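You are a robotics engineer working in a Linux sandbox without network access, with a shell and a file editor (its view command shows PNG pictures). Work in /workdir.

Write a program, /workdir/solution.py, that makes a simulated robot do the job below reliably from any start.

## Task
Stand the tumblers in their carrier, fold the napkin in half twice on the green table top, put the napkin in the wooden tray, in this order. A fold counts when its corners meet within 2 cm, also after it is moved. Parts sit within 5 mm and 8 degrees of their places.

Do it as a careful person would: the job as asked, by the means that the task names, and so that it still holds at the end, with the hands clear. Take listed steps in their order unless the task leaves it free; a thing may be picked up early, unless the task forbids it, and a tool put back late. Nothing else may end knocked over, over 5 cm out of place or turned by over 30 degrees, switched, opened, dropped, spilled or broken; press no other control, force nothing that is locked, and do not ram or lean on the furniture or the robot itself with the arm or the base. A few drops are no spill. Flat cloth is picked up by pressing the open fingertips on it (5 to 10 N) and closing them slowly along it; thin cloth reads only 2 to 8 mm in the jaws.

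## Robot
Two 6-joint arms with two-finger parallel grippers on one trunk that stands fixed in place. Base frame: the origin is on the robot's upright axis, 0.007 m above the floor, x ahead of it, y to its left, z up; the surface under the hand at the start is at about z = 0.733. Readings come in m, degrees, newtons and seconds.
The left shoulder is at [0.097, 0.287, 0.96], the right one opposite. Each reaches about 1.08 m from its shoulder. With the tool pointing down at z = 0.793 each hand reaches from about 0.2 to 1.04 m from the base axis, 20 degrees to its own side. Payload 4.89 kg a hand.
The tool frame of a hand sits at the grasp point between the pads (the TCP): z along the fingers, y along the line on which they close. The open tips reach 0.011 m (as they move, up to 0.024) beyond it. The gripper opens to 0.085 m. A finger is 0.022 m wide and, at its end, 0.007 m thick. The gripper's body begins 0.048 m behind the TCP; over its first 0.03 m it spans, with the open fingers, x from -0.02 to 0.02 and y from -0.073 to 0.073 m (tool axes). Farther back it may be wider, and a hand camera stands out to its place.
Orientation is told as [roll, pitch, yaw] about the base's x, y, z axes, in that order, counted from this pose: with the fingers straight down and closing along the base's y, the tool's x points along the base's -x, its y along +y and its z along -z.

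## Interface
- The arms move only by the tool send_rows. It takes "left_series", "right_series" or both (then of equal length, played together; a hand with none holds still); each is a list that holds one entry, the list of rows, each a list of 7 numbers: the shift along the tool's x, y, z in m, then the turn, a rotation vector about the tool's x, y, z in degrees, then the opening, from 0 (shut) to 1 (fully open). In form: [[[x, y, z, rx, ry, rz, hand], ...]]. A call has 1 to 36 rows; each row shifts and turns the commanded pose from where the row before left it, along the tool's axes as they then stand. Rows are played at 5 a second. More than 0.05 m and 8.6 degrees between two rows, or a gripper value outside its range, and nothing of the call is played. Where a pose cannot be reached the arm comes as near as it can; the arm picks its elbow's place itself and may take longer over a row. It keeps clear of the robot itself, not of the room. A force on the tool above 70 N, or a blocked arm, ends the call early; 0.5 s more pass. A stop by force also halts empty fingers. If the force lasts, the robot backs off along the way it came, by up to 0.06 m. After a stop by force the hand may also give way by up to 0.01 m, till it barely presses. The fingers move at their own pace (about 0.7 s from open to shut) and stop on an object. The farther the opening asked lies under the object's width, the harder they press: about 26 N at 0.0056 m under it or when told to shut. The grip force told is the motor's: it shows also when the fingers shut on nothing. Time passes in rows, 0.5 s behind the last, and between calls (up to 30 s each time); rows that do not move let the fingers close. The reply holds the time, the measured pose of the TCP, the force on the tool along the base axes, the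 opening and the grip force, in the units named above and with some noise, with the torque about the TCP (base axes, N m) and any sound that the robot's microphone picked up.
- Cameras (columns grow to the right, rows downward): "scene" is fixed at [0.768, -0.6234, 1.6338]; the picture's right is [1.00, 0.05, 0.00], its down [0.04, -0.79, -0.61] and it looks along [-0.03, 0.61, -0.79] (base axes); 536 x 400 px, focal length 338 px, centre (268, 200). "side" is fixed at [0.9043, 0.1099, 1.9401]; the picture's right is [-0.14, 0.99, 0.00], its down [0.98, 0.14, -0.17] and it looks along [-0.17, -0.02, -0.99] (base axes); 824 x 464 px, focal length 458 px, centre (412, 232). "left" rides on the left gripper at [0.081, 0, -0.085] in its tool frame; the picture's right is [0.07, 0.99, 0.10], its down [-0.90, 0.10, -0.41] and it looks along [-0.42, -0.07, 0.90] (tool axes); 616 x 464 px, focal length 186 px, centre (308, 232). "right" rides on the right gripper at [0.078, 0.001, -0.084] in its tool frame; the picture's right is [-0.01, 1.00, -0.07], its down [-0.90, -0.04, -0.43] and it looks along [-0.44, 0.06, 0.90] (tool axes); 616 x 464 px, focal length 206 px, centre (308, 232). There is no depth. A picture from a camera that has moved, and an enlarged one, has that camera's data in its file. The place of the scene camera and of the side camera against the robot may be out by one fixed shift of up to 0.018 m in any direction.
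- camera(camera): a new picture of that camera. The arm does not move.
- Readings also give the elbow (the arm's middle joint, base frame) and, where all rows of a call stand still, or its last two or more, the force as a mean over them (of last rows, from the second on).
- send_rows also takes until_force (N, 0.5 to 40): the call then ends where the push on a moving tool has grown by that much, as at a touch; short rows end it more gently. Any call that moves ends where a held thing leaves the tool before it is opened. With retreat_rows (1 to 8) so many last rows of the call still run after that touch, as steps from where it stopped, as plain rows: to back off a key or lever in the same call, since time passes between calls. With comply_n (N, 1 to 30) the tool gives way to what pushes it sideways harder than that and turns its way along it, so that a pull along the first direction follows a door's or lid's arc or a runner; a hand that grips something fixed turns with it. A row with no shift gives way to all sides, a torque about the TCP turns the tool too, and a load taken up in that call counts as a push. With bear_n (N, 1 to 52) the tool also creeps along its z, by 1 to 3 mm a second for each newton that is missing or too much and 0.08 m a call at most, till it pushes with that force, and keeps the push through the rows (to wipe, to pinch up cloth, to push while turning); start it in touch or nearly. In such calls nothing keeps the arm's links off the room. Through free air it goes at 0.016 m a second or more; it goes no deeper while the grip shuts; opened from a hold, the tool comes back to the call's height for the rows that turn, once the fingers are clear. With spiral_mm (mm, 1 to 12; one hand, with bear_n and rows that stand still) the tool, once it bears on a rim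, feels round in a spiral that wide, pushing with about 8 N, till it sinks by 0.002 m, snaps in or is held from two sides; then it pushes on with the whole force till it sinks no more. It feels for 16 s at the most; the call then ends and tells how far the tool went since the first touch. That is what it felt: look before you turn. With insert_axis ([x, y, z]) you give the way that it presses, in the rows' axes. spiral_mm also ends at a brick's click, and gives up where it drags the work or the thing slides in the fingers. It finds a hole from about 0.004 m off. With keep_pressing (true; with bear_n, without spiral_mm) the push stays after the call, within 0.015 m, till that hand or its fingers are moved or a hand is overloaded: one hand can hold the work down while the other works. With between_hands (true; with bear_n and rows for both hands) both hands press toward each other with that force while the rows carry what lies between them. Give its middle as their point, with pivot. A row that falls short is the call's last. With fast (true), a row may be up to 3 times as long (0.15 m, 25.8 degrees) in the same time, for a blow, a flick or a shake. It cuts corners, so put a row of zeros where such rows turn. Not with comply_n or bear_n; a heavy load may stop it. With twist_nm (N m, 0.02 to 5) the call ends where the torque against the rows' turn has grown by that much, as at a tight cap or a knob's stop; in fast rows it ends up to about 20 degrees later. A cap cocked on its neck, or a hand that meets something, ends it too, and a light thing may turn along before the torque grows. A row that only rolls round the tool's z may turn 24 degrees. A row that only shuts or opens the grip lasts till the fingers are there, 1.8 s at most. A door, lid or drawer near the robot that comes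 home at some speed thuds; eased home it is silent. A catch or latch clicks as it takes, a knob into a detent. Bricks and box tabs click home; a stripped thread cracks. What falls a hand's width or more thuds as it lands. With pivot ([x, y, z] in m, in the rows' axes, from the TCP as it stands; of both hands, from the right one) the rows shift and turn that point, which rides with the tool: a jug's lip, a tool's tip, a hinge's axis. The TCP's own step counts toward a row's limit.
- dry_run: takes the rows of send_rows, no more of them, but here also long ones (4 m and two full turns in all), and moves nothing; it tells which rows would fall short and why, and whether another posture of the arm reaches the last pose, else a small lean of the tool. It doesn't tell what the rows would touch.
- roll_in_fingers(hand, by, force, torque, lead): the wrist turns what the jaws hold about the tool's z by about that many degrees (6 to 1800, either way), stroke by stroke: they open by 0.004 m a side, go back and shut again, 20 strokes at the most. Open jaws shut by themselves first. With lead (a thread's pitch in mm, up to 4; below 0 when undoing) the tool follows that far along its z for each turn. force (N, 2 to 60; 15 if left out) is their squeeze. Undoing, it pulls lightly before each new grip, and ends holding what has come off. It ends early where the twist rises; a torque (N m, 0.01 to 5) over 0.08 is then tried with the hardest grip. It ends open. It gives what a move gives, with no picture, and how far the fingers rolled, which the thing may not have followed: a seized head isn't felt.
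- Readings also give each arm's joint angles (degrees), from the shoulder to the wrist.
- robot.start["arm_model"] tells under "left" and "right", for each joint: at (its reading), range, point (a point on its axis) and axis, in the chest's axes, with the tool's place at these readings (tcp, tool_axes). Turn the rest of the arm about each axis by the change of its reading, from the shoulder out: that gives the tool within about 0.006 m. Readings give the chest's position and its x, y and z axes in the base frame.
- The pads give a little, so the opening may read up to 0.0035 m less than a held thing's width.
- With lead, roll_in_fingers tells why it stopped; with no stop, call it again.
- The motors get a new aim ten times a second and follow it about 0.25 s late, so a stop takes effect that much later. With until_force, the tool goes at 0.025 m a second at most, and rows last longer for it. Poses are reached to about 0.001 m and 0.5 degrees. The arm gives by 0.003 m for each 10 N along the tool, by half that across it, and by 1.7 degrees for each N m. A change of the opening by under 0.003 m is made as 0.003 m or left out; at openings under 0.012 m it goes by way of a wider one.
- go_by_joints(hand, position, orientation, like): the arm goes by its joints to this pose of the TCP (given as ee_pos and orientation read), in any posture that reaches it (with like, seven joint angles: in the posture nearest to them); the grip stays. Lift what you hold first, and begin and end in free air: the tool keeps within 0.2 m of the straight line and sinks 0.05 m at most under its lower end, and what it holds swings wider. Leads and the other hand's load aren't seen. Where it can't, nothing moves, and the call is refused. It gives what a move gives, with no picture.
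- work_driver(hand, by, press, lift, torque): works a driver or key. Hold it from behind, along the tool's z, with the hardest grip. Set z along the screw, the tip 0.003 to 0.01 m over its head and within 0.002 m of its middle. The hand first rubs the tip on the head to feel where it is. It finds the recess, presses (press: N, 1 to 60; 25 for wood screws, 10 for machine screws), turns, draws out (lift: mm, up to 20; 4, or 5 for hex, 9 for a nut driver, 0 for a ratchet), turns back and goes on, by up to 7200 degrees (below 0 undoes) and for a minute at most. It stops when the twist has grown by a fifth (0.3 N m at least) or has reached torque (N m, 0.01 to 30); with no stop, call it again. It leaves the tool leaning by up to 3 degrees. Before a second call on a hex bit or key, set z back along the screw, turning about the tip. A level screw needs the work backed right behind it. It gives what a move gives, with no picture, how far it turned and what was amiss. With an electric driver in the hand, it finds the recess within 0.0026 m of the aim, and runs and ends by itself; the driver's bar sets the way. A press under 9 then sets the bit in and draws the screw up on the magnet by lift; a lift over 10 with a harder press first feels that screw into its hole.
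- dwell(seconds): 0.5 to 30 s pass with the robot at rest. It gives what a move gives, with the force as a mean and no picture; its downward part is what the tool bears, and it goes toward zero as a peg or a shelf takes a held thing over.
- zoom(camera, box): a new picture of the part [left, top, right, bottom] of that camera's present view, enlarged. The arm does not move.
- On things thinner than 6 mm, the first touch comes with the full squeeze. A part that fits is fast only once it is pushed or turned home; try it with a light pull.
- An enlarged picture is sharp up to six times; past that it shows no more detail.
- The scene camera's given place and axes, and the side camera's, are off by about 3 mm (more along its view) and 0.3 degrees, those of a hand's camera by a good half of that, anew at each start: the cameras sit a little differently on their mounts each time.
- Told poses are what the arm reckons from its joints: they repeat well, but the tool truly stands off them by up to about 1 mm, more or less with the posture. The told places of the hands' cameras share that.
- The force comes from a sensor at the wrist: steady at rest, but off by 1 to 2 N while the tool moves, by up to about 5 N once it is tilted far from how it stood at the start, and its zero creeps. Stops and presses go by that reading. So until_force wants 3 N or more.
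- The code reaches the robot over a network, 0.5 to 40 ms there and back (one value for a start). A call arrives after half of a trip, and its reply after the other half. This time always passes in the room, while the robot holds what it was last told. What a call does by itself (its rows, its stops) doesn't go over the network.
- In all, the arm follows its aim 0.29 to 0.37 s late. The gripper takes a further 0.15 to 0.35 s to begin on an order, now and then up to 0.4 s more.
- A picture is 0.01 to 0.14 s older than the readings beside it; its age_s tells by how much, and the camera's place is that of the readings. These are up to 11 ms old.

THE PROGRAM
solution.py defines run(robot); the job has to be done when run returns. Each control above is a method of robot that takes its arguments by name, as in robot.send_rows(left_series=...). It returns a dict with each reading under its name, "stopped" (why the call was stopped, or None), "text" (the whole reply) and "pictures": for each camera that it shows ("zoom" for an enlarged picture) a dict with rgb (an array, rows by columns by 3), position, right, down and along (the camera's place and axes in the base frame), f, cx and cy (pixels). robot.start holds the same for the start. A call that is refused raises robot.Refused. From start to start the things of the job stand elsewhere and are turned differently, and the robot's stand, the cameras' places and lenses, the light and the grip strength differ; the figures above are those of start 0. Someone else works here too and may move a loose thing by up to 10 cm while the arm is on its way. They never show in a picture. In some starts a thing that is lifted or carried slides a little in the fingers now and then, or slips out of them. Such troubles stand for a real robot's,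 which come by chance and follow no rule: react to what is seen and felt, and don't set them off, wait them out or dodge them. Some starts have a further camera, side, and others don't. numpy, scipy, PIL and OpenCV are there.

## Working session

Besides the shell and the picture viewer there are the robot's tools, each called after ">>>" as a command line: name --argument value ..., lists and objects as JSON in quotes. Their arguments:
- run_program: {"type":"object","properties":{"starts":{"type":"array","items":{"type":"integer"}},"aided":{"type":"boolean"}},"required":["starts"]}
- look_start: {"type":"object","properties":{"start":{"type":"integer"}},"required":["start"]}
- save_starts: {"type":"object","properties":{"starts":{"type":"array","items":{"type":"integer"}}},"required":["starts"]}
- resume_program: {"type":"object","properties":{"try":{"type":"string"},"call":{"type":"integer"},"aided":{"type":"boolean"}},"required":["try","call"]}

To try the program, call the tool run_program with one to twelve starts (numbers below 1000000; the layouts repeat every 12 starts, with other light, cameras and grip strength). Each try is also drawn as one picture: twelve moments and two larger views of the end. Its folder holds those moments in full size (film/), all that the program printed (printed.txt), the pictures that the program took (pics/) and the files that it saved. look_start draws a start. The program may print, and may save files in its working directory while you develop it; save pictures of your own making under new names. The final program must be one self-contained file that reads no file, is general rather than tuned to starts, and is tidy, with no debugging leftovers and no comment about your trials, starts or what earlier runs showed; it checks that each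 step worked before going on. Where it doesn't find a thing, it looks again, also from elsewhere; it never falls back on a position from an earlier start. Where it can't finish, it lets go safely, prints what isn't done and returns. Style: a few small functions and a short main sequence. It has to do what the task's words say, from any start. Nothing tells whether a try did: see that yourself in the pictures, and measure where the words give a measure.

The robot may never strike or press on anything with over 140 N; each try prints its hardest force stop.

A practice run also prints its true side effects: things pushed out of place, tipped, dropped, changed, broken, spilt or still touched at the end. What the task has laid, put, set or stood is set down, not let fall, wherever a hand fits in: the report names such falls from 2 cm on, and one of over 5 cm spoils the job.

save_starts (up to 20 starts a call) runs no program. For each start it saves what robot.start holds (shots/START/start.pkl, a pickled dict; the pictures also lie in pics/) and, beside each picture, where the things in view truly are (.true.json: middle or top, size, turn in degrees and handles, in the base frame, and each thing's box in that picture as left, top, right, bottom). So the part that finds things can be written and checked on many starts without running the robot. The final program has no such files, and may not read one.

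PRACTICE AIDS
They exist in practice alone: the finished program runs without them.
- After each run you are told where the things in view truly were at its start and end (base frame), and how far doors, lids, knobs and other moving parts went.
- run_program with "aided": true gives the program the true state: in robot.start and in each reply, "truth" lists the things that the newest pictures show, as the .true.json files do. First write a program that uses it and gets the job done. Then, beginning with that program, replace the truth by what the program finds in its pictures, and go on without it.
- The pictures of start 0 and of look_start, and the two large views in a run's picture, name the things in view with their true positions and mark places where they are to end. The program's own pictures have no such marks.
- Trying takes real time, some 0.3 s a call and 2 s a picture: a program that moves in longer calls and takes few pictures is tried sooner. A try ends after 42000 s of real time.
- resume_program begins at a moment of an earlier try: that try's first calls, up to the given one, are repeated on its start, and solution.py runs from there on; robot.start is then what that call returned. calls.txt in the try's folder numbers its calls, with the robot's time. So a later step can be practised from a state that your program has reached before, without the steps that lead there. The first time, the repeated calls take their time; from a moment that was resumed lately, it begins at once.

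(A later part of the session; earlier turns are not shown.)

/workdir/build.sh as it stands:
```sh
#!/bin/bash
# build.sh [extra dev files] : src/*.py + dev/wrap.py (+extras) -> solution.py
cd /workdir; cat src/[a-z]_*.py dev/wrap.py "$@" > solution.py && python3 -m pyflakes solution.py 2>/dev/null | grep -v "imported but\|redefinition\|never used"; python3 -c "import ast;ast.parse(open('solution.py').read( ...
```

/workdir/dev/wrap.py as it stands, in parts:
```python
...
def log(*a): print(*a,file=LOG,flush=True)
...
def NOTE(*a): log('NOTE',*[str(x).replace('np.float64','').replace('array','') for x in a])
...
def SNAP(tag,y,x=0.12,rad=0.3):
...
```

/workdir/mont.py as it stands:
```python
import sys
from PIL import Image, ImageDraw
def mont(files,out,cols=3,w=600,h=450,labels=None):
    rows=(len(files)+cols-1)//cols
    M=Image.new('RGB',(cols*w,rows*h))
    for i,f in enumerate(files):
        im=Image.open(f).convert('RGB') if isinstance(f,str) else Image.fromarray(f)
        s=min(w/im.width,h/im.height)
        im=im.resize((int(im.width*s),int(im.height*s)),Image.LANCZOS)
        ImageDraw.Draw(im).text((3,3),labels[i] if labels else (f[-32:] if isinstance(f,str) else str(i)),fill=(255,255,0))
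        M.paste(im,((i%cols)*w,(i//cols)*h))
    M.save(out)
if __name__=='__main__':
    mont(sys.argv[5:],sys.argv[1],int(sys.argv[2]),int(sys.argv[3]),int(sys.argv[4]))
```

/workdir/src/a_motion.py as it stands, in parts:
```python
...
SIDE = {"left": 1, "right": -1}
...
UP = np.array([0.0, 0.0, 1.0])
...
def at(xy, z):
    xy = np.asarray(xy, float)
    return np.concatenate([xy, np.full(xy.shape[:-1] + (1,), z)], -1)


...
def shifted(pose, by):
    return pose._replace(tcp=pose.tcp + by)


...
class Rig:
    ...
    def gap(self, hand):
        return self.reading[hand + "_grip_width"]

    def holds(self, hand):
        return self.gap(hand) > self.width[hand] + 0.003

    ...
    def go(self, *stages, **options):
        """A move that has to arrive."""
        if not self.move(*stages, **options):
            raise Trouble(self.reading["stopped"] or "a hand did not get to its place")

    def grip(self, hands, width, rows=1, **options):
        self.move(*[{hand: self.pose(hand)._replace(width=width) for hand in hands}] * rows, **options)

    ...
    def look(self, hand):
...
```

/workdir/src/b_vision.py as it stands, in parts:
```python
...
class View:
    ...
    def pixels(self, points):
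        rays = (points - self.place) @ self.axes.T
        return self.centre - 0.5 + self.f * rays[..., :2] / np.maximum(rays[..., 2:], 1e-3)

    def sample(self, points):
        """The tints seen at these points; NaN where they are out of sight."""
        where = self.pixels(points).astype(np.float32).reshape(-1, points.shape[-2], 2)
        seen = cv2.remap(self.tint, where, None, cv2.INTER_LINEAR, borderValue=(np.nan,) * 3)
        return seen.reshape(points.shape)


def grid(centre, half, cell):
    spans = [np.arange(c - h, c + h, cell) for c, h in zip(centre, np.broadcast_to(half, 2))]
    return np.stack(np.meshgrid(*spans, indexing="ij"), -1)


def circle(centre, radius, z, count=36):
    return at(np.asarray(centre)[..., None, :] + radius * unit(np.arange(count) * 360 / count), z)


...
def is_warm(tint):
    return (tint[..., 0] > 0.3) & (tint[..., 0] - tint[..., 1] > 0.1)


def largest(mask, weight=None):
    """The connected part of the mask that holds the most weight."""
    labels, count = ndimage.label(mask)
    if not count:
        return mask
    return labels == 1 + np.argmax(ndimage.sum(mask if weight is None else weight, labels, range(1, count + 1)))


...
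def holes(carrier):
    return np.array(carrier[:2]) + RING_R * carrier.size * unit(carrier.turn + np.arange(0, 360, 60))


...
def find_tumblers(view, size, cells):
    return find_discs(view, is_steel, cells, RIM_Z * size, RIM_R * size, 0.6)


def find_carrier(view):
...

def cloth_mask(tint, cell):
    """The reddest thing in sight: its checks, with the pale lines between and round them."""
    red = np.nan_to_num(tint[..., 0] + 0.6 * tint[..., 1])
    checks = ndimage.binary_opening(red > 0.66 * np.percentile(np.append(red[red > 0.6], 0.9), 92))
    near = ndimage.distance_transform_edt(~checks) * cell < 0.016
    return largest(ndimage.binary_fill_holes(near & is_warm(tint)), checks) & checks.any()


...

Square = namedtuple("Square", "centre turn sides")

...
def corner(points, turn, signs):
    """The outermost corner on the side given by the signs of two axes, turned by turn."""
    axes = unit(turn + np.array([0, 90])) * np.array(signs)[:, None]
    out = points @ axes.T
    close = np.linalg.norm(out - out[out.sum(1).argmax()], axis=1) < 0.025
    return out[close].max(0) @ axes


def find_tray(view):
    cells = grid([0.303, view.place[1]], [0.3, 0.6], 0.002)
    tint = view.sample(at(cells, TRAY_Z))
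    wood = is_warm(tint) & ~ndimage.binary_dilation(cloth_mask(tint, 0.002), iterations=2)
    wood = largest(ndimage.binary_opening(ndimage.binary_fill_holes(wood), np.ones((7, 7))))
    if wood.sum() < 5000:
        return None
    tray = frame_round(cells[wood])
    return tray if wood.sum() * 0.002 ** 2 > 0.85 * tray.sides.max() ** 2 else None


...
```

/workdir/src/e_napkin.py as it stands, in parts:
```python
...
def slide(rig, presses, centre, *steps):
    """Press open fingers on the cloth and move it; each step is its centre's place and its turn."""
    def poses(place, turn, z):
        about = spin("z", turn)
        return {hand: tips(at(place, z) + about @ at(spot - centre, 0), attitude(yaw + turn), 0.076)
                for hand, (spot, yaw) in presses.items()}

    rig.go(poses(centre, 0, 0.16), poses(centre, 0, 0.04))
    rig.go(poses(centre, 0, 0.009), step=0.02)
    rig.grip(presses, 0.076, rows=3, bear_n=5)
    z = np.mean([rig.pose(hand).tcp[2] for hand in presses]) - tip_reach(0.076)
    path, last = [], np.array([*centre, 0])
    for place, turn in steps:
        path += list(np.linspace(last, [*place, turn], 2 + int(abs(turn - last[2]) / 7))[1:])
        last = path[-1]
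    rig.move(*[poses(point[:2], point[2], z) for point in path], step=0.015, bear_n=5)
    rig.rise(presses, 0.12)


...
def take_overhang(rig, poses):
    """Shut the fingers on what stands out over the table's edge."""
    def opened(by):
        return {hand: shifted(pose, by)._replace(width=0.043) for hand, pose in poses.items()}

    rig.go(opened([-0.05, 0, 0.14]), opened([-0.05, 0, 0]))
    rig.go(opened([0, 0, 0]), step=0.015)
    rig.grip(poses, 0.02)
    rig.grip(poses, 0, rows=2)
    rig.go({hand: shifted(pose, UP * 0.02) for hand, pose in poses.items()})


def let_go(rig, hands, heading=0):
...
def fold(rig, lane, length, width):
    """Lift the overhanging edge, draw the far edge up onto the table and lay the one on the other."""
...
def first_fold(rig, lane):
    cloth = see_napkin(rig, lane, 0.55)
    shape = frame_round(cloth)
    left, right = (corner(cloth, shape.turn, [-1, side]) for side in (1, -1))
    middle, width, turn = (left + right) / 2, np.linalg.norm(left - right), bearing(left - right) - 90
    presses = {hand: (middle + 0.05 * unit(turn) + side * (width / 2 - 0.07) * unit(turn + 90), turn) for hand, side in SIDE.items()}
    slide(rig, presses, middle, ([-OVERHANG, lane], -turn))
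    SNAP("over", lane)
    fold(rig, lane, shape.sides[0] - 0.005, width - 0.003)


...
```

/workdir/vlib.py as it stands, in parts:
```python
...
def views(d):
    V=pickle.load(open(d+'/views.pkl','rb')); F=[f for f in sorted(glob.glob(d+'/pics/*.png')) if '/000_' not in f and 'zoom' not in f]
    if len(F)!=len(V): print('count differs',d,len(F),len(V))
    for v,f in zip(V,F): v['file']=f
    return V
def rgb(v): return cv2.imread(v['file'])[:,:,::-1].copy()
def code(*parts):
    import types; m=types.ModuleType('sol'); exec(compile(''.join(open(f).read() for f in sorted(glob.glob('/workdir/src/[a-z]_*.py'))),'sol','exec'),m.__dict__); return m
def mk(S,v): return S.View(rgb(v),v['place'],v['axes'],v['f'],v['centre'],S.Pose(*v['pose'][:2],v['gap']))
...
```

```bash
cd /workdir; cat > lg.sh <<'EOF'
#!/bin/bash
# lg.sh RUNDIR FROM_PATTERN [width]: compact log from the first line matching the pattern
sed -n "/$2/,\$p" runs/$1/log.txt | grep -v '^  \|^Traceback' | sed 's/  */ /g; s/\[ /[/g; s/, /,/g; s/0\.\([0-9][0-9][0-9]\)[0-9]\( \|\]\)/.\1\2/g; s/STOP stopped in row [0-9]* ([a-z ]*): the force on the tool changed.*/TOUCH/; s/ r[0-9.]* / /' | cut -c1-${3:-170}
EOF
chmod +x lg.sh; grep 'NOTE table\|TROUBLE' runs/012*/log.txt; ./lg.sh 012_start144 first_fold; python3 - <<'EOF'
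from vlib import *
from mont import mont
fs=[]
for d in sorted(glob.glob('runs/012*')):
    V=[v for v in views(d) if v['who'][0] in('see_napkin','first_fold','second_fold')][2:]
    L=[(v['n'],v['file']) for v in V]+[(int(f.split('/d')[-1][:3]),f) for f in glob.glob(d+'/d*.jpg')]
    fs+=[f for n,f in sorted(L)]+[np.zeros((3,4,3),np.uint8)]*(-len(L)%6)
mont(fs,'v/a.png',6,330,250)
EOF
```

```text
runs/012_start144/log.txt:NOTE table [0.5786 0.0028 0.7328] -0.40605277580412746 {'left': ([0.001 , 0.0033, 0.    ]), 'right': ([-0.    ,  0.0007,  0.    ])}
runs/012_start147/log.txt:NOTE table [0.5667 0.0014 0.7364] 0.7628897712272505 {'left': ([-0.0006,  0.0006,  0.    ]), 'right': ([0.0028, 0.0028, 0.    ])}
#115 t176.8 first_fold/see_napkin/seek r [.130 .042 .485] F[-0.3,-0.2,0.1] w.085 
#116 LOOK right see_napkin seek NAP [[65,246,0],[66,-107,0],[423,-106,0],[422,247,0]]
#117 t179.8 first_fold/slide l [.116 .174 .053] F[0.1,0.5,0.7] w.076 r [.118 -.035 .053] F[-0.5,-0.3,0.1] w.076 
#118 t180.8 first_fold/slide l [0.115 .175 .023] F[-0.6,0.1,0.9] w.076 r [.116 -.034 .022] F[-0.2,-0.1,0.5] w.076 
#119 t182.1 first_fold/slide/grip {'bear_n': 5} l [.114 .175 .019] F[-0.3,-0.2,1.4] w.076 r [.116 -.034 .016] F[-0.3,0.3,0.1] w.076 
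#120 t184.5 first_fold/slide {'bear_n': 5} l [.028 .174 0.015 ] F[-0.7,1.0,8.7] w.076 r [.027 -.035 .015] F[0.2,-0.4,4.6] w.077 
#121 t185.5 first_fold/slide/rise l [0.028 .174 .092] F[0.4,0.9,-0.7] w.075 r [.027 -.035 .093] F[0.0,-0.6,-1.2] w.076 STOP stopped in row 3 (left hand): the held thing l
#122 t186.4 first_fold/slide/rise l [.028 .174 .119] F[-0.1,0.3,0.0] w.075 r [.027 -.035 .119] F[-0.6,-0.2,-0.5] w.076 
#123 SNAP over NAP [[5,250,0],[-16,-105,0],[340,-124,0],[360,229,1]]
#124 t190.7 first_fold/fold/take_overhang l [-.074 .224 .012] F[-1.5,0.8,-0.4] w.043 r [-.074 -.084 .011] F[0.1,-0.5,1.6] w.043 
#125 t192.1 first_fold/fold/take_overhang l [-.025 .224 .012] F[-1.7,1.5,0.1] w.043 r [-.025 -.084 .012] F[-0.1,-0.8,1.7] w.043 
#126 t193.6 fold/take_overhang/grip l [-.025 .224 .012] F[-1.5,1.2,0.3] w.020 r [-.025 -.084 .012] F[-0.1,-0.7,1.4] w.020 
#127 t195.0 fold/take_overhang/grip l [-.025 .224 .012] F[-1.3,1.3,0.1] w.000 r [-.025 -.084 0.013 ] F[0.3,-1.0,4.1] w.001 
#128 t195.9 first_fold/fold/take_overhang l [-.026 .224 .032] F[-1.3,1.1,0.1] w.000 r [-.025 -0.085 .031] F[0.4,-0.7,1.5] w.001 
#129 t201.9 first_fold/fold l [-.070 0.223 .294] F[-0.6,0.2,0.2] w.000 r [-.071 -.085 .293] F[-0.2,-0.3,1.5] w.001 
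#130 SNAP hang NAP [[-70,-160,-18],[-66,-106,284],[-109,-85,-65],[39,75,0]]
#131 t206.2 first_fold/fold l [.255 .225 .182] F[-0.6,0.8,0.5] w.000 r [.256 -.083 .184] F[-0.5,-0.5,1.0] w.001 
#132 SNAP half NAP [[47,-176,0],[262,-104,175],[0,-113,12],[42,78,1]]
#133 t208.7 first_fold/fold l [.136 .224 .159] F[-0.6,0.2,0.1] w.000 r [0.136 -.085 .160] F[0.2,-0.2,0.5] w.001 
#134 LOOK left first_fold fold NAP [[46,-176,0],[140,-106,150],[-1,-112,10],[42,78,1]]
<run_path>.Trouble: the napkin's lower half is not to be seen
```

View /workdir/v/a.png

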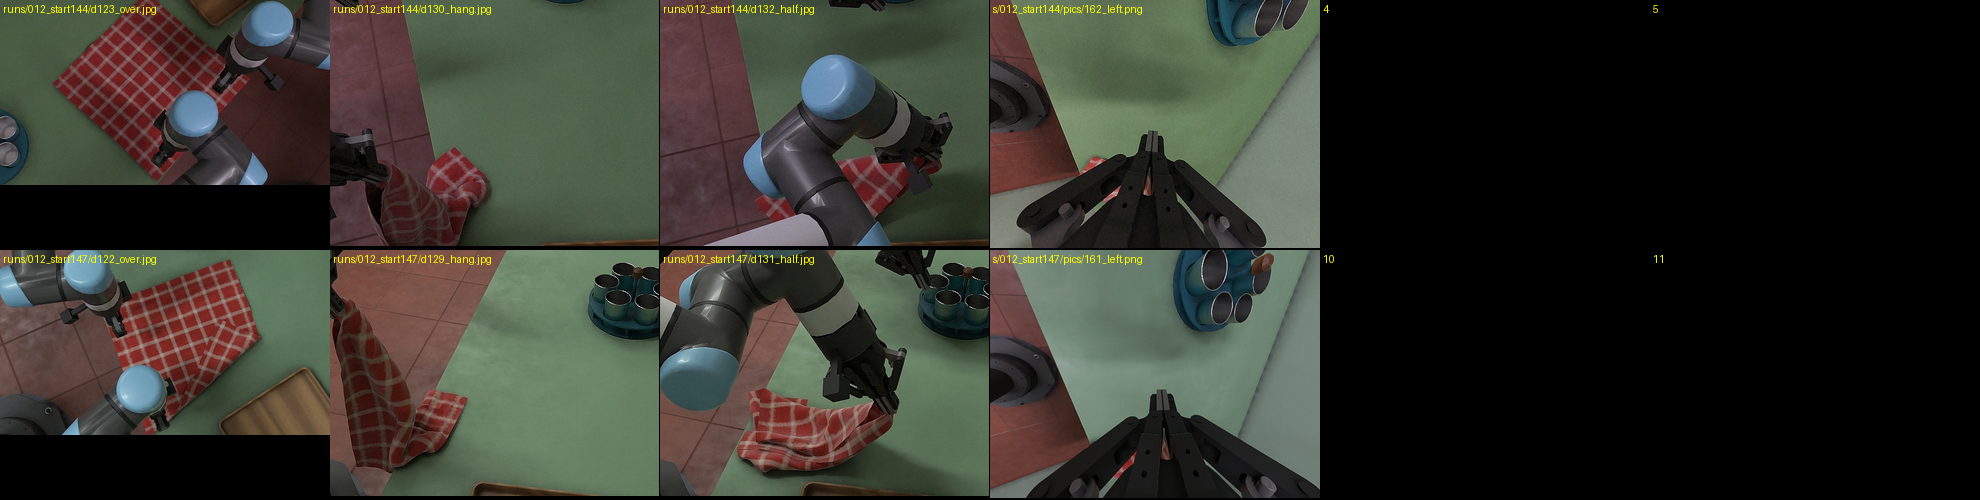

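```bash
cd /workdir && grep -h 'take_overhang' runs/012*/log.txt | grep -o 'w0\.[0-9]*' | tr '\n' ' '; python3 - <<'EOF'
s=open('src/b_vision.py').read()
i=s.index('def cloth_mask'); j=s.index('Square = ')
s=s[:i]+'''def redness(tint):
    return np.nan_to_num(tint[..., 0] + 0.6 * tint[..., 1])


def cloth_mask(tint, cells, floor=0.0):
    """The reddest thing in sight: its checks, with the pale lines between and round them."""
    red, off_table = redness(tint), cells[..., 0] < 0.003
    reddest = np.percentile(np.append(red[(red > 0.6) & ~off_table], 0.9), 92)
    checks = ndimage.binary_opening(red > np.maximum(0.66 * reddest, off_table * (reddest + floor) / 2))
    between = ndimage.binary_closing(checks, np.ones((11, 11)))
    around = (ndimage.distance_transform_edt(~checks) < 8) & is_warm(tint) & ~off_table
    return largest(ndimage.binary_fill_holes(between | around), checks) & checks.any()


def find_napkin(view, cells=None):
    """The points that the napkin covers, on the table top and a little beyond its edge."""
    if cells is None:
        cells = grid([0.26, view.place[1]], [0.34, 0.7], 0.002)
    floor = redness(view.sample(at(grid([-0.045, view.place[1]], [0.02, 0.3], 0.005), 0)))
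    cloth = cloth_mask(view.sample(at(cells, 0.003)), cells, np.percentile(floor, 70))
    return cells[cloth] if cloth.sum() > 150 else None


'''+s[j:]
s=s.replace("cloth_mask(tint, 0.002), iterations=2)","cloth_mask(tint, cells), iterations=2)")
open('src/b_vision.py','w').write(s)
s=open('src/a_motion.py').read()
s=s.replace('''    def holds(''','''    def push(self, hands):
        return np.array([self.reading[hand + "_force"][2] for hand in hands])

    def holds(''')
open('src/a_motion.py','w').write(s)
s=open('src/e_napkin.py').read()
s=s.replace('''    rig.go(poses(centre, 0, 0.16), poses(centre, 0, 0.04))
    rig.go(poses(centre, 0, 0.009), step=0.02)
    rig.grip(presses, 0.076, rows=3, bear_n=5)
''','''    rig.go(poses(centre, 0, 0.14), poses(centre, 0, 0.03))
    free = rig.push(presses)
    rig.go(poses(centre, 0, 0.004), step=0.01)
    for _ in range(5):
        rig.grip(presses, 0.076, rows=3, bear_n=5)
        if min(rig.push(presses) - free) > 2.5:
            break
''')
s=s.replace('''    rig.go({hand: shifted(pose, UP * 0.02) for hand, pose in poses.items()})
''','''    rig.go({hand: shifted(pose, UP * 0.02) for hand, pose in poses.items()})
    NOTE("gaps", [rig.gap(hand) for hand in poses])
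''')
s=s.replace('''    SNAP("over", lane)
    fold(rig, lane, shape''','''    NOTE("seen", [corner(find_napkin(rig.look(hand)), 0, [-1, side]) for hand, side in SIDE.items()])
    fold(rig, lane, shape''')
s=s.replace('''    SNAP("over", lane)
    fold(rig, lane, strip''','''    cloth = find_napkin(rig.look("right"))
    NOTE("seen", [corner(cloth, 0, [-1, side]) for hand, side in SIDE.items()])
    fold(rig, lane, strip''')
s=s.replace('''    SNAP("over", lane)
''','''    NOTE("seen", corner(find_napkin(rig.look("right")), 45, [-1, 1]))
''')
open('src/e_napkin.py','w').write(s)
EOF
cat > nap.py <<'EOF'
# nap.py RUNPREFIX [cols w h] : montage of napkin-stage pictures, one block per start
import sys
from vlib import *
from mont import mont
cols=int(sys.argv[2]) if len(sys.argv)>2 else 8
only=sys.argv[3].split(',') if len(sys.argv)>3 else None
fs=[];lab=[]
for d in sorted(glob.glob('runs/%s*'%sys.argv[1])):
    V=views(d); n0=min([v['n'] for v in V if 'napkin' in v['who'][0] or 'fold' in v['who'][0]]+[9999])
    L=[(v['n'],v['file'],v['who'][-1]) for v in V if v['n']>n0]+[(int(f.split('/d')[-1][:3]),f,f[:-4].split('_')[-1]) for f in glob.glob(d+'/d*.jpg')]
    L=[x for x in sorted(L) if not only or x[2] in only]
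    fs+=[x[1] for x in L]+[np.zeros((3,4,3),np.uint8)]*(-len(L)%cols); lab+=['%s #%d %s'%(d[-3:],x[0],x[2]) for x in L]+['']*(-len(L)%cols)
mont(fs,'v/a.png',cols,1960//cols,1470//cols,lab)
EOF
./build.sh
```

```text
w0.0432 w0.0432 w0.0432 w0.0432 w0.0203 w0.0203 w0.0000 w0.0017 w0.0000 w0.0017 w0.0432 w0.0428 w0.0432 w0.0428 w0.0205 w0.0200 w0.0000 w0.0016 w0.0000 w0.0016 
```

>>> run_program --starts '[144,147,149,152]' --aided true

```text
start 144: the program ran to its end; ended at 336 s after 199 calls; force stops 0; side effects: none; picture: runs/013_start144/film.png
truly, at the start (base frame, m): tumbler carrier middle [0.947, 0.45, 0.79], turned -45.0 degrees; steel tea tumbler middle [0.661, 0.309, 0.767], turned -81.0 degrees; steel tea tumbler middle [0.639, 0.391, 0.767], turned -85.0 degrees; steel tea tumbler middle [0.693, 0.63, 0.767], turned -56.0 degrees; steel tea tumbler middle [0.759, 0.311, 0.767], turned -90.0 degrees; steel tea tumbler middle [0.645, 0.513, 0.767], turned -174.0 degrees; steel tea tumbler middle [0.777, 0.533, 0.767], turned -83.0 degrees; napkin middle [0.823, 0.071, 0.734], its own corners [[0.645, 0.248, 0.733], [0.644, -0.105, 0.733], [1.001, -0.106, 0.733], [1.002, 0.247, 0.733]], 100% lying open; green table top top [0.938, 0.091, 0.733], turned -90.0 degrees; tea tray top [0.808, -0.298, 0.738], turned -103.0 degrees
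truly, at the end (base frame, m): tumbler carrier middle [0.947, 0.45, 0.79], turned -44.0 degrees; steel tea tumbler middle [0.932, 0.388, 0.771], turned -39.0 degrees; steel tea tumbler middle [0.887, 0.432, 0.771], turned -139.0 degrees; steel tea tumbler middle [0.965, 0.511, 0.771], turned -102.0 degrees; steel tea tumbler middle [0.994, 0.407, 0.771], turned -72.0 degrees; steel tea tumbler middle [0.904, 0.494, 0.771], turned -174.0 degrees; steel tea tumbler middle [1.009, 0.467, 0.771], turned -107.0 degrees; napkin middle [0.802, -0.302, 0.744], its own corners [[0.699, -0.364, 0.741], [0.706, -0.369, 0.738], [0.704, -0.359, 0.739], [0.7, -0.364, 0.74]], 26% lying open; green table top top [0.938, 0.091, 0.733], turned -90.0 degrees; tea tray top [0.808, -0.298, 0.738], turned -103.0 degrees; wooden tray middle [0.808, -0.298, 0.744], turned -103.0 degrees

start 147: the program ran to its end; ended at 324 s after 224 calls; force stops 0; side effects: none; picture: runs/013_start147/film.png
truly, at the start (base frame, m): tumbler carrier middle [0.892, 0.333, 0.792], turned -178.0 degrees; steel tea tumbler middle [0.654, 0.296, 0.77], turned 33.0 degrees; steel tea tumbler middle [0.694, 0.414, 0.77], turned -177.0 degrees; steel tea tumbler middle [0.617, 0.432, 0.77], turned -35.0 degrees; steel tea tumbler middle [0.721, 0.251, 0.77], turned -113.0 degrees; steel tea tumbler middle [0.736, 0.344, 0.77], turned -83.0 degrees; steel tea tumbler middle [0.818, 0.57, 0.77], turned 51.0 degrees; napkin middle [0.802, 0.025, 0.739], its own corners [[0.624, 0.186, 0.736], [0.647, -0.171, 0.739], [0.9, 0.051, 0.738], [0.981, 0.191, 0.736]], 83% lying open; green table top top [0.925, 0.015, 0.736], turned -89.0 degrees; tea tray top [0.859, -0.317, 0.741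], turned -82.0 degrees
truly, at the end (base frame, m): tumbler carrier middle [0.892, 0.333, 0.792], turned -178.0 degrees; steel tea tumbler middle [0.654, 0.296, 0.77], turned 33.0 degrees; steel tea tumbler middle [0.694, 0.414, 0.77], turned -177.0 degrees; steel tea tumbler middle [0.617, 0.432, 0.77], turned -35.0 degrees; steel tea tumbler middle [0.926, 0.281, 0.774], turned -41.0 degrees; steel tea tumbler middle [0.955, 0.333, 0.774], turned -119.0 degrees; steel tea tumbler middle [0.951, 0.537, 0.76], turned -108.0 degrees; napkin middle [0.86, -0.327, 0.747], its own corners [[0.781, -0.419, 0.742], [0.796, -0.42, 0.741], [0.787, -0.407, 0.742], [0.78, -0.416, 0.741]], 24% lying open; green table top top [0.925, 0.015, 0.736], turned -89.0 degrees; tea tray top [0.859, -0.317, 0.741], turned -82.0 degrees; wooden tray middle [0.859, -0.317, 0.747], turned -82.0 degrees

start 149: the program ran to its end; ended at 173 s after 149 calls; force stops 0; side effects: none; picture: runs/013_start149/film.png
truly, at the start (base frame, m): tumbler carrier middle [0.938, 0.168, 0.794], turned -67.0 degrees; steel tea tumbler middle [0.669, 0.13, 0.772], turned 163.0 degrees; steel tea tumbler middle [0.694, 0.471, 0.772], turned 13.0 degrees; steel tea tumbler middle [0.697, 0.291, 0.772], turned -92.0 degrees; steel tea tumbler middle [0.91, 0.381, 0.772], turned -127.0 degrees; steel tea tumbler middle [0.766, 0.174, 0.772], turned -95.0 degrees; steel tea tumbler middle [0.814, 0.369, 0.772], turned -83.0 degrees; napkin middle [0.791, -0.124, 0.741], its own corners [[0.645, 0.073, 0.739], [0.604, -0.278, 0.739], [0.959, -0.312, 0.746], [0.845, 0.016, 0.742]], 86% lying open; green table top top [0.92, -0.137, 0.738], turned -97.0 degrees; tea tray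 top [0.837, -0.527, 0.743], turned -74.0 degrees
truly, at the end (base frame, m): tumbler carrier middle [0.938, 0.168, 0.794], turned -67.0 degrees; steel tea tumbler middle [0.669, 0.13, 0.772], turned 163.0 degrees; steel tea tumbler middle [0.694, 0.471, 0.772], turned 13.0 degrees; steel tea tumbler middle [0.697, 0.291, 0.772], turned -92.0 degrees; steel tea tumbler middle [0.975, 0.216, 0.776], turned 166.0 degrees; steel tea tumbler middle [0.999, 0.161, 0.776], turned -124.0 degrees; steel tea tumbler middle [0.975, 0.216, 0.822], turned -149.0 degrees; napkin middle [0.711, -0.114, 0.74], its own corners [[0.567, 0.083, 0.729], [0.524, -0.267, 0.733], [0.879, -0.302, 0.743], [0.764, 0.025, 0.742]], 84% lying open; green table top top [0.92, -0.137, 0.738], turned -97.0 degrees; tea tray top [0.837, -0.527, 0.743], turned -74.0 degrees
ERR Trouble('a hand did not get to its place')

start 152: the program ran to its end; ended at 314 s after 221 calls; force stops 0; side effects: tea tumbler3 was dropped, not set down; picture: runs/013_start152/film.png
truly, at the start (base frame, m): tumbler carrier middle [0.942, 0.376, 0.793], turned 86.0 degrees; steel tea tumbler middle [0.692, 0.306, 0.77], turned -13.0 degrees; steel tea tumbler middle [0.774, 0.495, 0.77], turned -135.0 degrees; steel tea tumbler middle [0.652, 0.426, 0.77], turned 81.0 degrees; steel tea tumbler middle [0.77, 0.232, 0.77], turned -125.0 degrees; steel tea tumbler middle [0.777, 0.334, 0.77], turned 173.0 degrees; steel tea tumbler middle [0.783, 0.413, 0.77], turned -83.0 degrees; napkin middle [0.883, 0.004, 0.737], its own corners [[0.692, 0.165, 0.737], [0.718, -0.186, 0.737], [1.075, -0.159, 0.737], [1.047, 0.193, 0.737]], 100% lying open; green table top top [1.003, 0.013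, 0.736], turned -86.0 degrees; tea tray top [0.904, -0.365, 0.741], turned -116.0 degrees
truly, at the end (base frame, m): tumbler carrier middle [0.942, 0.376, 0.793], turned 86.0 degrees; steel tea tumbler middle [0.692, 0.306, 0.77], turned -13.0 degrees; steel tea tumbler middle [0.774, 0.495, 0.77], turned -135.0 degrees; steel tea tumbler middle [0.652, 0.426, 0.77], turned 81.0 degrees; steel tea tumbler middle [0.95, 0.313, 0.79], turned -58.0 degrees; steel tea tumbler middle [1.104, 0.012, 0.76], turned -123.0 degrees; steel tea tumbler middle [0.998, 0.403, 0.774], turned -125.0 degrees; napkin middle [0.897, -0.37, 0.747], its own corners [[0.781, -0.408, 0.744], [0.79, -0.414, 0.742], [0.791, -0.401, 0.743], [0.783, -0.409, 0.743]], 25% lying open; green table top top [1.003, 0.013, 0.736], turned -86.0 degrees; tea tray top [0.904, -0.365, 0.741], turned -116.0 degrees
```

```bash
cd /workdir
for s in 147 149 152; do echo == $s; ./lg.sh 013_start$s table 230 | sed 's/NAP.*//' | grep -B3 -m2 TROUBLE; grep -c TROUBLE runs/013_start$s/log.txt; done; ./lg.sh 013_start149 first_fold 330 | tail -4;  for s in 144 147 152; do echo == $s; ./lg.sh 013_start$s first_fold 200 | grep 'NOTE\|NAP' | sed 's/LOOK//;s/see_napkin seek//;s/Square//g;s/centre=//g;s/sides=//g;s/[()]//g'; done
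```

```text
== 147
#59 t88.6 stand_tumbler/seat_tumbler l [.360 .381 .162] F[-0.1,0.1,0.7] w.085 
#60 t89.8 stand_tumbler/seat_tumbler l [.360 .380 0.117 ] F[-1.3,-0.1,0.4] w.085 
#61 t92.9 stand_tumbler/seat_tumbler {'until_force': 5} l [.360 .381 0.057 ] F[-0.6,0.6,0.2] w.085 
NOTE TROUBLE the tumbler did not go into its hole
--
#67 LOOK left stand_tumbler seek 
#68 t101.1 stand_tumbler/seek l [.226 .232 .469] F[-0.9,0.7,0.2] w.085 
#69 LOOK left stand_tumbler seek 
NOTE TROUBLE the tea set is not to be seen
10
== 149
#59 t82.6 stand_tumbler/seat_tumbler l [.373 .259 .162] F[-0.7,0.7,0.0] w.050 
#60 t83.8 stand_tumbler/seat_tumbler l [.373 .259 .116] F[-1.2,0.4,0.0] w.050 
#61 t85.0 stand_tumbler/seat_tumbler {'until_force': 5} l [.373 .259 .107] F[-0.8,0.6,1.2] w.050 TOUCH
NOTE TROUBLE the tumbler did not go into its hole
--
#67 LOOK left stand_tumbler seek 
#68 t92.9 stand_tumbler/seek l [0.192 .236 .475] F[0.0,0.2,0.1] w.085 
#69 LOOK left stand_tumbler seek 
NOTE TROUBLE the tea set is not to be seen
10
== 152
#35 LOOK left stand_tumbler seek 
#36 t51.2 stand_tumbler/pick_tumbler l [.159 .321 0.117 ] F[0.2,0.4,1.2] w.072 
#37 LOOK left stand_tumbler pick_tumbler 
NOTE TROUBLE the tumbler is no longer where it was
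--
#48 t66.7 stand_tumbler/seat_tumbler/seek l [.345 .351 .249] F[0.0,-1.0,-0.8] w.051 
#49 LOOK left seat_tumbler seek 
#50 t69.0 stand_tumbler/seat_tumbler l [.352 .337 .239] F[-0.3,-0.5,-0.4] w.051 ['left hand out of reach,approached as far as the arm can: row 7 (row 7: joint 3 at its end (1 is at the shoulder); short by 0.005 m and 8.0 degrees)'
NOTE TROUBLE a hand did not get to its place
11
NOTE seen [([-0.022 ,.077]),([-0.022 ,-.271])]
#149 t173.2 first_fold/fold/take_overhang l [-.074 .060 .082] F[-0.4,0.8,1.8] w.043 r [-.075 -.251 .086] F[-0.7,2.8,1.7] w.043 ["right hand out of reach,approached as far as the arm can: row 16 (row 16: the arm would meet the robot's body; short by 0.004 m and 0.0 degrees)"]
<run_path>.Trouble: a hand did not get to its place

== 144
#116  right  NAP [[65,246,0],[66,-107,0],[423,-106,0],[422,247,0]]
#122  left run first_fold NAP [[-18,247,-8],[-21,-105,-5],[335,-108,0],[337,248,1]]
#123  right run first_fold NAP [[-18,247,-8],[-21,-105,-5],[335,-108,0],[337,248,1]]
NOTE seen [[-0.022 ,.244],[-0.022 ,-.101]]
NOTE gaps [0.0017,.001]
#130 SNAP hang NAP [[-67,249,283],[-68,-105,285],[-38,-107,-71],[-44,247,-73]]
#132 SNAP half NAP [[260,249,174],[259,-105,177],[49,-108,0],[47,246,0]]
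#134  left first_fold fold NAP [[139,250,150],[139,-105,152],[49,-108,0],[47,246,0]]
#135  right first_fold fold NAP [[139,250,150],[139,-105,152],[49,-108,0],[47,246,0]]
NOTE goals [[0.065 ,.225],[0.069 ,-.089]]
#143  right  NAP [[46,248,1],[48,-108,1],[49,-108,0],[47,246,0]]
NOTE strip [0.1357,.069],turn=0.5,[0.1786,.358]
#150  right  NAP [[9,-5,1],[365,-30,1],[364,-29,0],[11,-4,0]]
NOTE strip [0.1941,0.071 ],turn=-4.0,[0.3583,.180] [.023 .171] [.009 -.005]
#156  right run second_fold NAP [[-21,-18,-3],[335,-20,1],[335,-18,0],[-20,-16,-4]]
NOTE seen [[-0.02 ,.158],[-0.022 ,-.015]]
NOTE gaps [0.002,0.002]
#163 SNAP hang NAP [[-70,-17,281],[-56,-26,-71],[-58,-14,-76],[-69,-16,279]]
#165 SNAP half NAP [[255,-16,173],[38,-38,0],[32,-29,1],[255,-15,171]]
#167  left second_fold fold NAP [[136,-17,151],[38,-38,0],[32,-29,1],[136,-16,148]]
#168  right second_fold fold NAP [[136,-17,151],[38,-38,0],[32,-29,1],[137,-15,148]]
NOTE goals [[0.035 ,.119],[0.049,-0.019]]
#176  right lay_in_tray seek NAP [[26,-38,3],[38,-39,0],[31,-30,1],[28,-38,2]]
#178  right  NAP [[26,-38,3],[38,-39,0],[31,-30,1],[28,-38,2]]
NOTE square [0.1058,.059],turn=6.5,[0.1831,.187] [0.2311,-.298],turn=-12.75,[0.2464,.245]
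#184  right run lay_in_tray NAP [[-34,71,0],[-26,60,-5],[-24,71,0],[-33,69,0]]
NOTE seen [-0.033 .070]
NOTE gaps [.003]
#191 SNAP hang NAP [[331,-234,272],[344,-239,268],[341,-228,268],[334,-234,271]]
#197  right lay_in_tray seek NAP [[123,-366,8],[130,-371,5],[128,-361,6],[124,-366,7]]
NOTE end [0.2269,-.298],turn=-10.0,[0.2118,.214]
== 147
#141  right  NAP [[60,184,0],[77,-174,3],[334,45,2],[417,183,0]]
#147  left run first_fold NAP [[-15,185,-12],[-16,-172,-9],[249,36,1],[337,174,0]]
#148  right run first_fold NAP [[-15,185,-13],[-16,-172,-9],[249,36,1],[337,174,0]]
NOTE seen [[-0.018 ,.180],[-0.018 ,-.171]]
NOTE gaps [0.0012,.001]
#155 SNAP hang NAP [[-55,181,270],[-66,-170,279],[-41,-171,-76],[-43,177,-81]]
#157 SNAP half NAP [[270,180,160],[260,-169,169],[35,-173,0],[35,181,0]]
#159  left first_fold fold NAP [[149,181,137],[140,-170,146],[35,-173,0],[35,181,0]]
#160  right first_fold fold NAP [[149,181,137],[140,-170,146],[35,-173,0],[35,181,0]]
NOTE goals [[0.055 ,.164],[0.053 ,-.153]]
#168  right  NAP [[41,181,2],[32,-171,1],[37,-173,0],[37,182,0]]
NOTE strip [0.1242,.004],turn=-0.75,[0.1804,.360]
#175  right  NAP [[11,-61,1],[353,-101,1],[357,-96,0],[9,-60,0]]
NOTE strip [0.1937,.007],turn=-6.75,[0.354 ,.182] [.032 .115] [0.008 -.061]
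#181  right run second_fold NAP [[-19,-82,-7],[330,-91,1],[334,-86,0],[-20,-80,-8]]
NOTE seen [[-0.018 ,.093],[-0.02 ,-.080]]
NOTE gaps [0.0021,.002]
#188 SNAP hang NAP [[-67,-82,276],[-58,-96,-73],[-82,-83,-80],[-67,-80,274]]
#190 SNAP half NAP [[254,-82,169],[46,-108,0],[36,-95,1],[254,-80,168]]
#192  left second_fold fold NAP [[136,-83,148],[46,-108,0],[36,-95,1],[136,-81,147]]
#193  right second_fold fold NAP [[136,-83,148],[46,-108,0],[36,-95,1],[136,-81,147]]
NOTE goals [[0.045 ,.052],[0.053 ,-.089]]
#201  right lay_in_tray seek NAP [[30,-108,1],[49,-107,0],[40,-93,1],[30,-106,0]]
#203  right  NAP [[30,-108,1],[49,-107,0],[40,-93,1],[30,-106,0]]
NOTE square [0.1125,-.011],turn=4.75,[0.1832,.186] [0.2878,-.323],turn=6.75,[0.2645,.264]
#209  right run lay_in_tray NAP [[-34,6,0],[-21,-8,-1],[-17,9,1],[-32,7,-1]]
NOTE seen [-0.033 0.005]
NOTE gaps [.002]
#216 SNAP hang NAP [[361,-232,272],[381,-229,268],[370,-215,268],[362,-229,271]]
#222  right lay_in_tray seek NAP [[208,-424,6],[223,-425,5],[214,-412,6],[207,-421,5]]
NOTE end [0.2876,-.327],turn=7.5,[0.212 ,.212]
== 152
#137  right  NAP [[61,160,0],[61,-192,0],[418,-192,0],[418,160,0]]
#143  left run first_fold NAP [[-17,161,-11],[-19,-194,-6],[337,-195,0],[337,160,0]]
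#144  right run first_fold NAP [[-17,161,-11],[-19,-194,-6],[337,-195,0],[337,160,0]]
NOTE seen [[-0.02 ,.159],[-0.02 ,-.193]]
NOTE gaps [0.0017,.001]
#151 SNAP hang NAP [[-63,162,274],[-69,-194,281],[-79,-197,-75],[-58,154,-80]]
#153 SNAP half NAP [[262,160,165],[259,-193,171],[42,-199,0],[38,156,0]]
#155  left first_fold fold NAP [[143,162,141],[139,-193,149],[42,-199,0],[38,156,0]]
#156  right first_fold fold NAP [[143,162,141],[139,-193,149],[42,-199,0],[38,156,0]]
NOTE goals [[0.057 ,.138],[0.059 ,-.180]]
#164  right  NAP [[39,158,1],[39,-198,0],[42,-199,0],[41,157,0]]
NOTE strip [0.128 ,-.020],turn=0.0,[0.18,0.36]
#171  right  NAP [[11,-88,1],[362,-118,0],[363,-116,0],[13,-87,0]]
NOTE strip [0.1961,-0.016 ],turn=-5.25,[0.3576,.182] [.028 .088] [.010 -0.089 ]
#177  right run second_fold NAP [[-19,-105,-5],[335,-108,0],[337,-105,0],[-18,-103,-6]]
NOTE seen [[-0.018 ,.071],[-0.02 ,-.104]]
NOTE gaps [0.002,0.002]
#184 SNAP hang NAP [[-69,-105,277],[-50,-115,-74],[-56,-107,-80],[-68,-103,275]]
#186 SNAP half NAP [[254,-104,170],[45,-132,0],[37,-121,1],[256,-102,168]]
#188  left second_fold fold NAP [[137,-105,148],[45,-132,0],[37,-121,1],[137,-103,147]]
#189  right second_fold fold NAP [[137,-105,148],[45,-132,0],[37,-121,1],[137,-103,147]]
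NOTE goals [[0.041 ,.029],[0.053 ,-.112]]
#197  right lay_in_tray seek NAP [[32,-133,2],[48,-131,0],[41,-120,1],[34,-131,1]]
#199  right  NAP [[32,-133,2],[48,-131,0],[41,-120,1],[34,-131,1]]
NOTE square [0.1134,-.034],turn=5.75,[0.1855,.188] [0.23 ,-.386],turn=-30.75,[0.2621,.261]
#205  right run lay_in_tray NAP [[-35,-17,0],[-24,-29,-2],[-20,-16,0],[-32,-17,-1]]
NOTE seen [-0.034 -.018]
NOTE gaps [.002]
#213 SNAP hang NAP [[347,-357,271],[362,-365,267],[362,-352,267],[351,-356,269]]
#219  right lay_in_tray seek NAP [[106,-418,7],[114,-425,5],[116,-412,6],[107,-419,6]]
NOTE end [0.2281,-.385],turn=-28.25,[0.2152,.216]
```

```bash
cd /workdir && python3 nap.py 013_start14[47] 9
```

```text
(no output)
```

View /workdir/v/a.png

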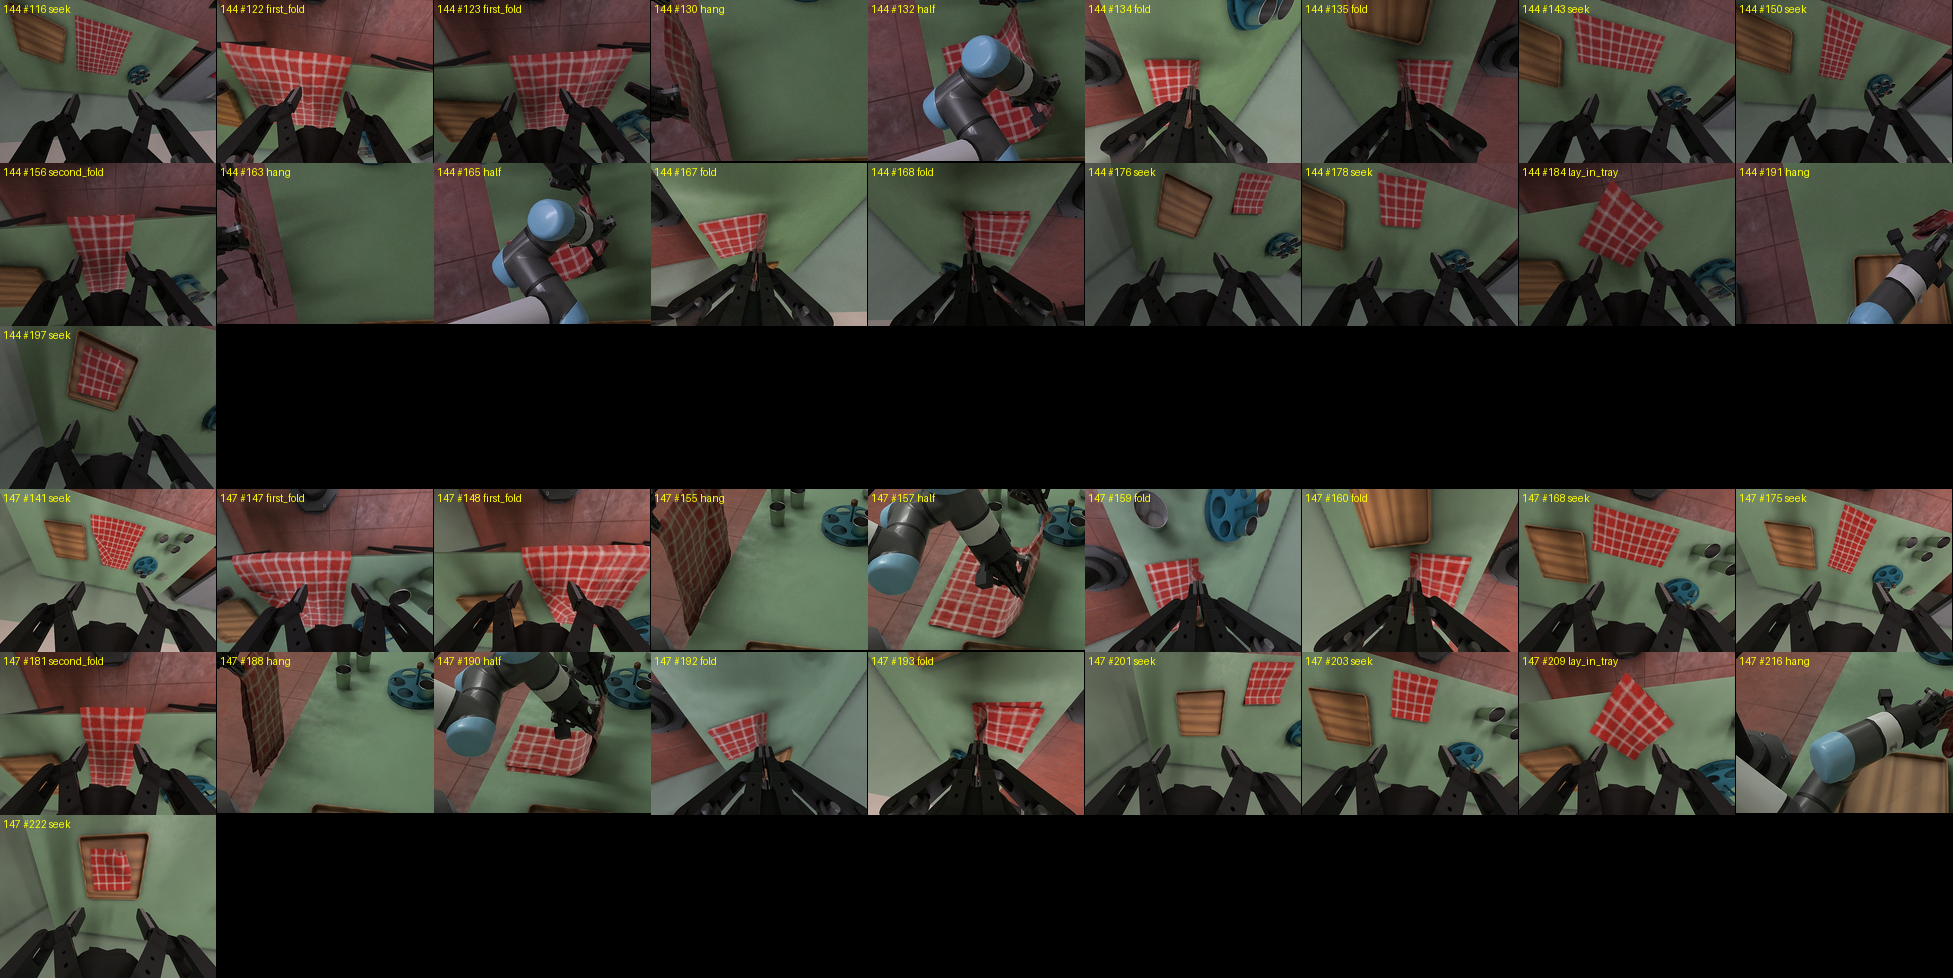

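```bash
cd /workdir && ./lg.sh 013_start147 '^#50 ' 200 | sed 's/NAP.*//' | head -9; python3 - <<'EOF'
from vlib import *
from mont import mont
S=code(); ims=[];lab=[]
for s,ns in ((147,(51,58,65,69)),(149,(34,49,65)),(152,(55,))):
    V=views('runs/013_start%d'%s)
    for n in ns:
        v=min(V,key=lambda v:abs(v['n']-n)); im=rgb(v); w=mk(S,v); c=S.find_carrier(w)
        if c:
            F=S.find_tumblers(w,c.size,S.grid([.25,c.y],[.3,.45],.002))
            for f in F: cv2.circle(im,tuple(w.pixels(S.at(f,.067)).astype(int).tolist()),2,(255,255,0),-1)
            for f in S.holes(c): cv2.polylines(im,[w.pixels(S.circle(f,.025,.027)).astype(np.int32)],True,(255,0,255))
            if s==149: print(v['n'],np.array(c),v['truth']['tumbler carrier'][0]['centre'],v['truth']['tumbler carrier'][0]['yaw']%60,np.round(F,3).tolist())
        ims.append(im);lab.append('%d #%d'%(s,v['n']))
mont(ims,'v/a.png',4,490,370,lab)
EOF
```

```text
#50 LOOK left stand_tumbler seek 
#51 t77.4 stand_tumbler/pick_tumbler l [0.258 .562 .117] F[-0.6,0.4,0.1] w.071 
#52 LOOK left stand_tumbler pick_tumbler 
#53 t78.2 stand_tumbler/pick_tumbler l [.256 0.565 .098] F[-0.8,-0.3,0.5] w.071 
#54 t80.4 stand_tumbler/pick_tumbler {'until_force': 6} l [.256 .565 0.058 ] F[-0.7,-0.2,0.8] w.071 
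#55 t82.0 stand_tumbler/pick_tumbler/grip l [0.257 .565 .058] F[-0.6,-0.1,1.2] w.050 
#56 t83.7 stand_tumbler/pick_tumbler l [.256 .564 .208] F[-0.1,-0.2,0.0] w.037 STOP stopped in row 4 (left hand): the held thing left the tool; the commanded pose is now the measured one ['heard: thud
#57 t85.7 stand_tumbler/seat_tumbler/seek l [.374 .323 0.24 ] F[-1.0,0.4,-0.1] w.085 
#58 LOOK left seat_tumbler seek 
35 [ 0.3389  0.2113 -0.5551  0.9243] [0.3406 0.2087 0.0556] 59.69213851763942 [[0.064, 0.481], [0.196, 0.393], [0.08, 0.141], [0.09, 0.303], [0.286, 0.417], [0.402, 0.209], [0.514, 0.643]]
50 [ 0.3391  0.211  -0.5193  0.9211] [0.3406 0.2087 0.0556] 59.69213851763942 [[0.064, 0.481], [0.194, 0.393], [0.082, 0.141], [0.09, 0.305], [0.402, 0.209], [0.51, 0.639], [0.372, 0.263]]
65 [ 0.3388  0.2119 -0.0137  0.93  ] [0.3406 0.2087 0.0556] 59.69213851763942 [[0.064, 0.482], [0.08, 0.142], [0.09, 0.304]]
```

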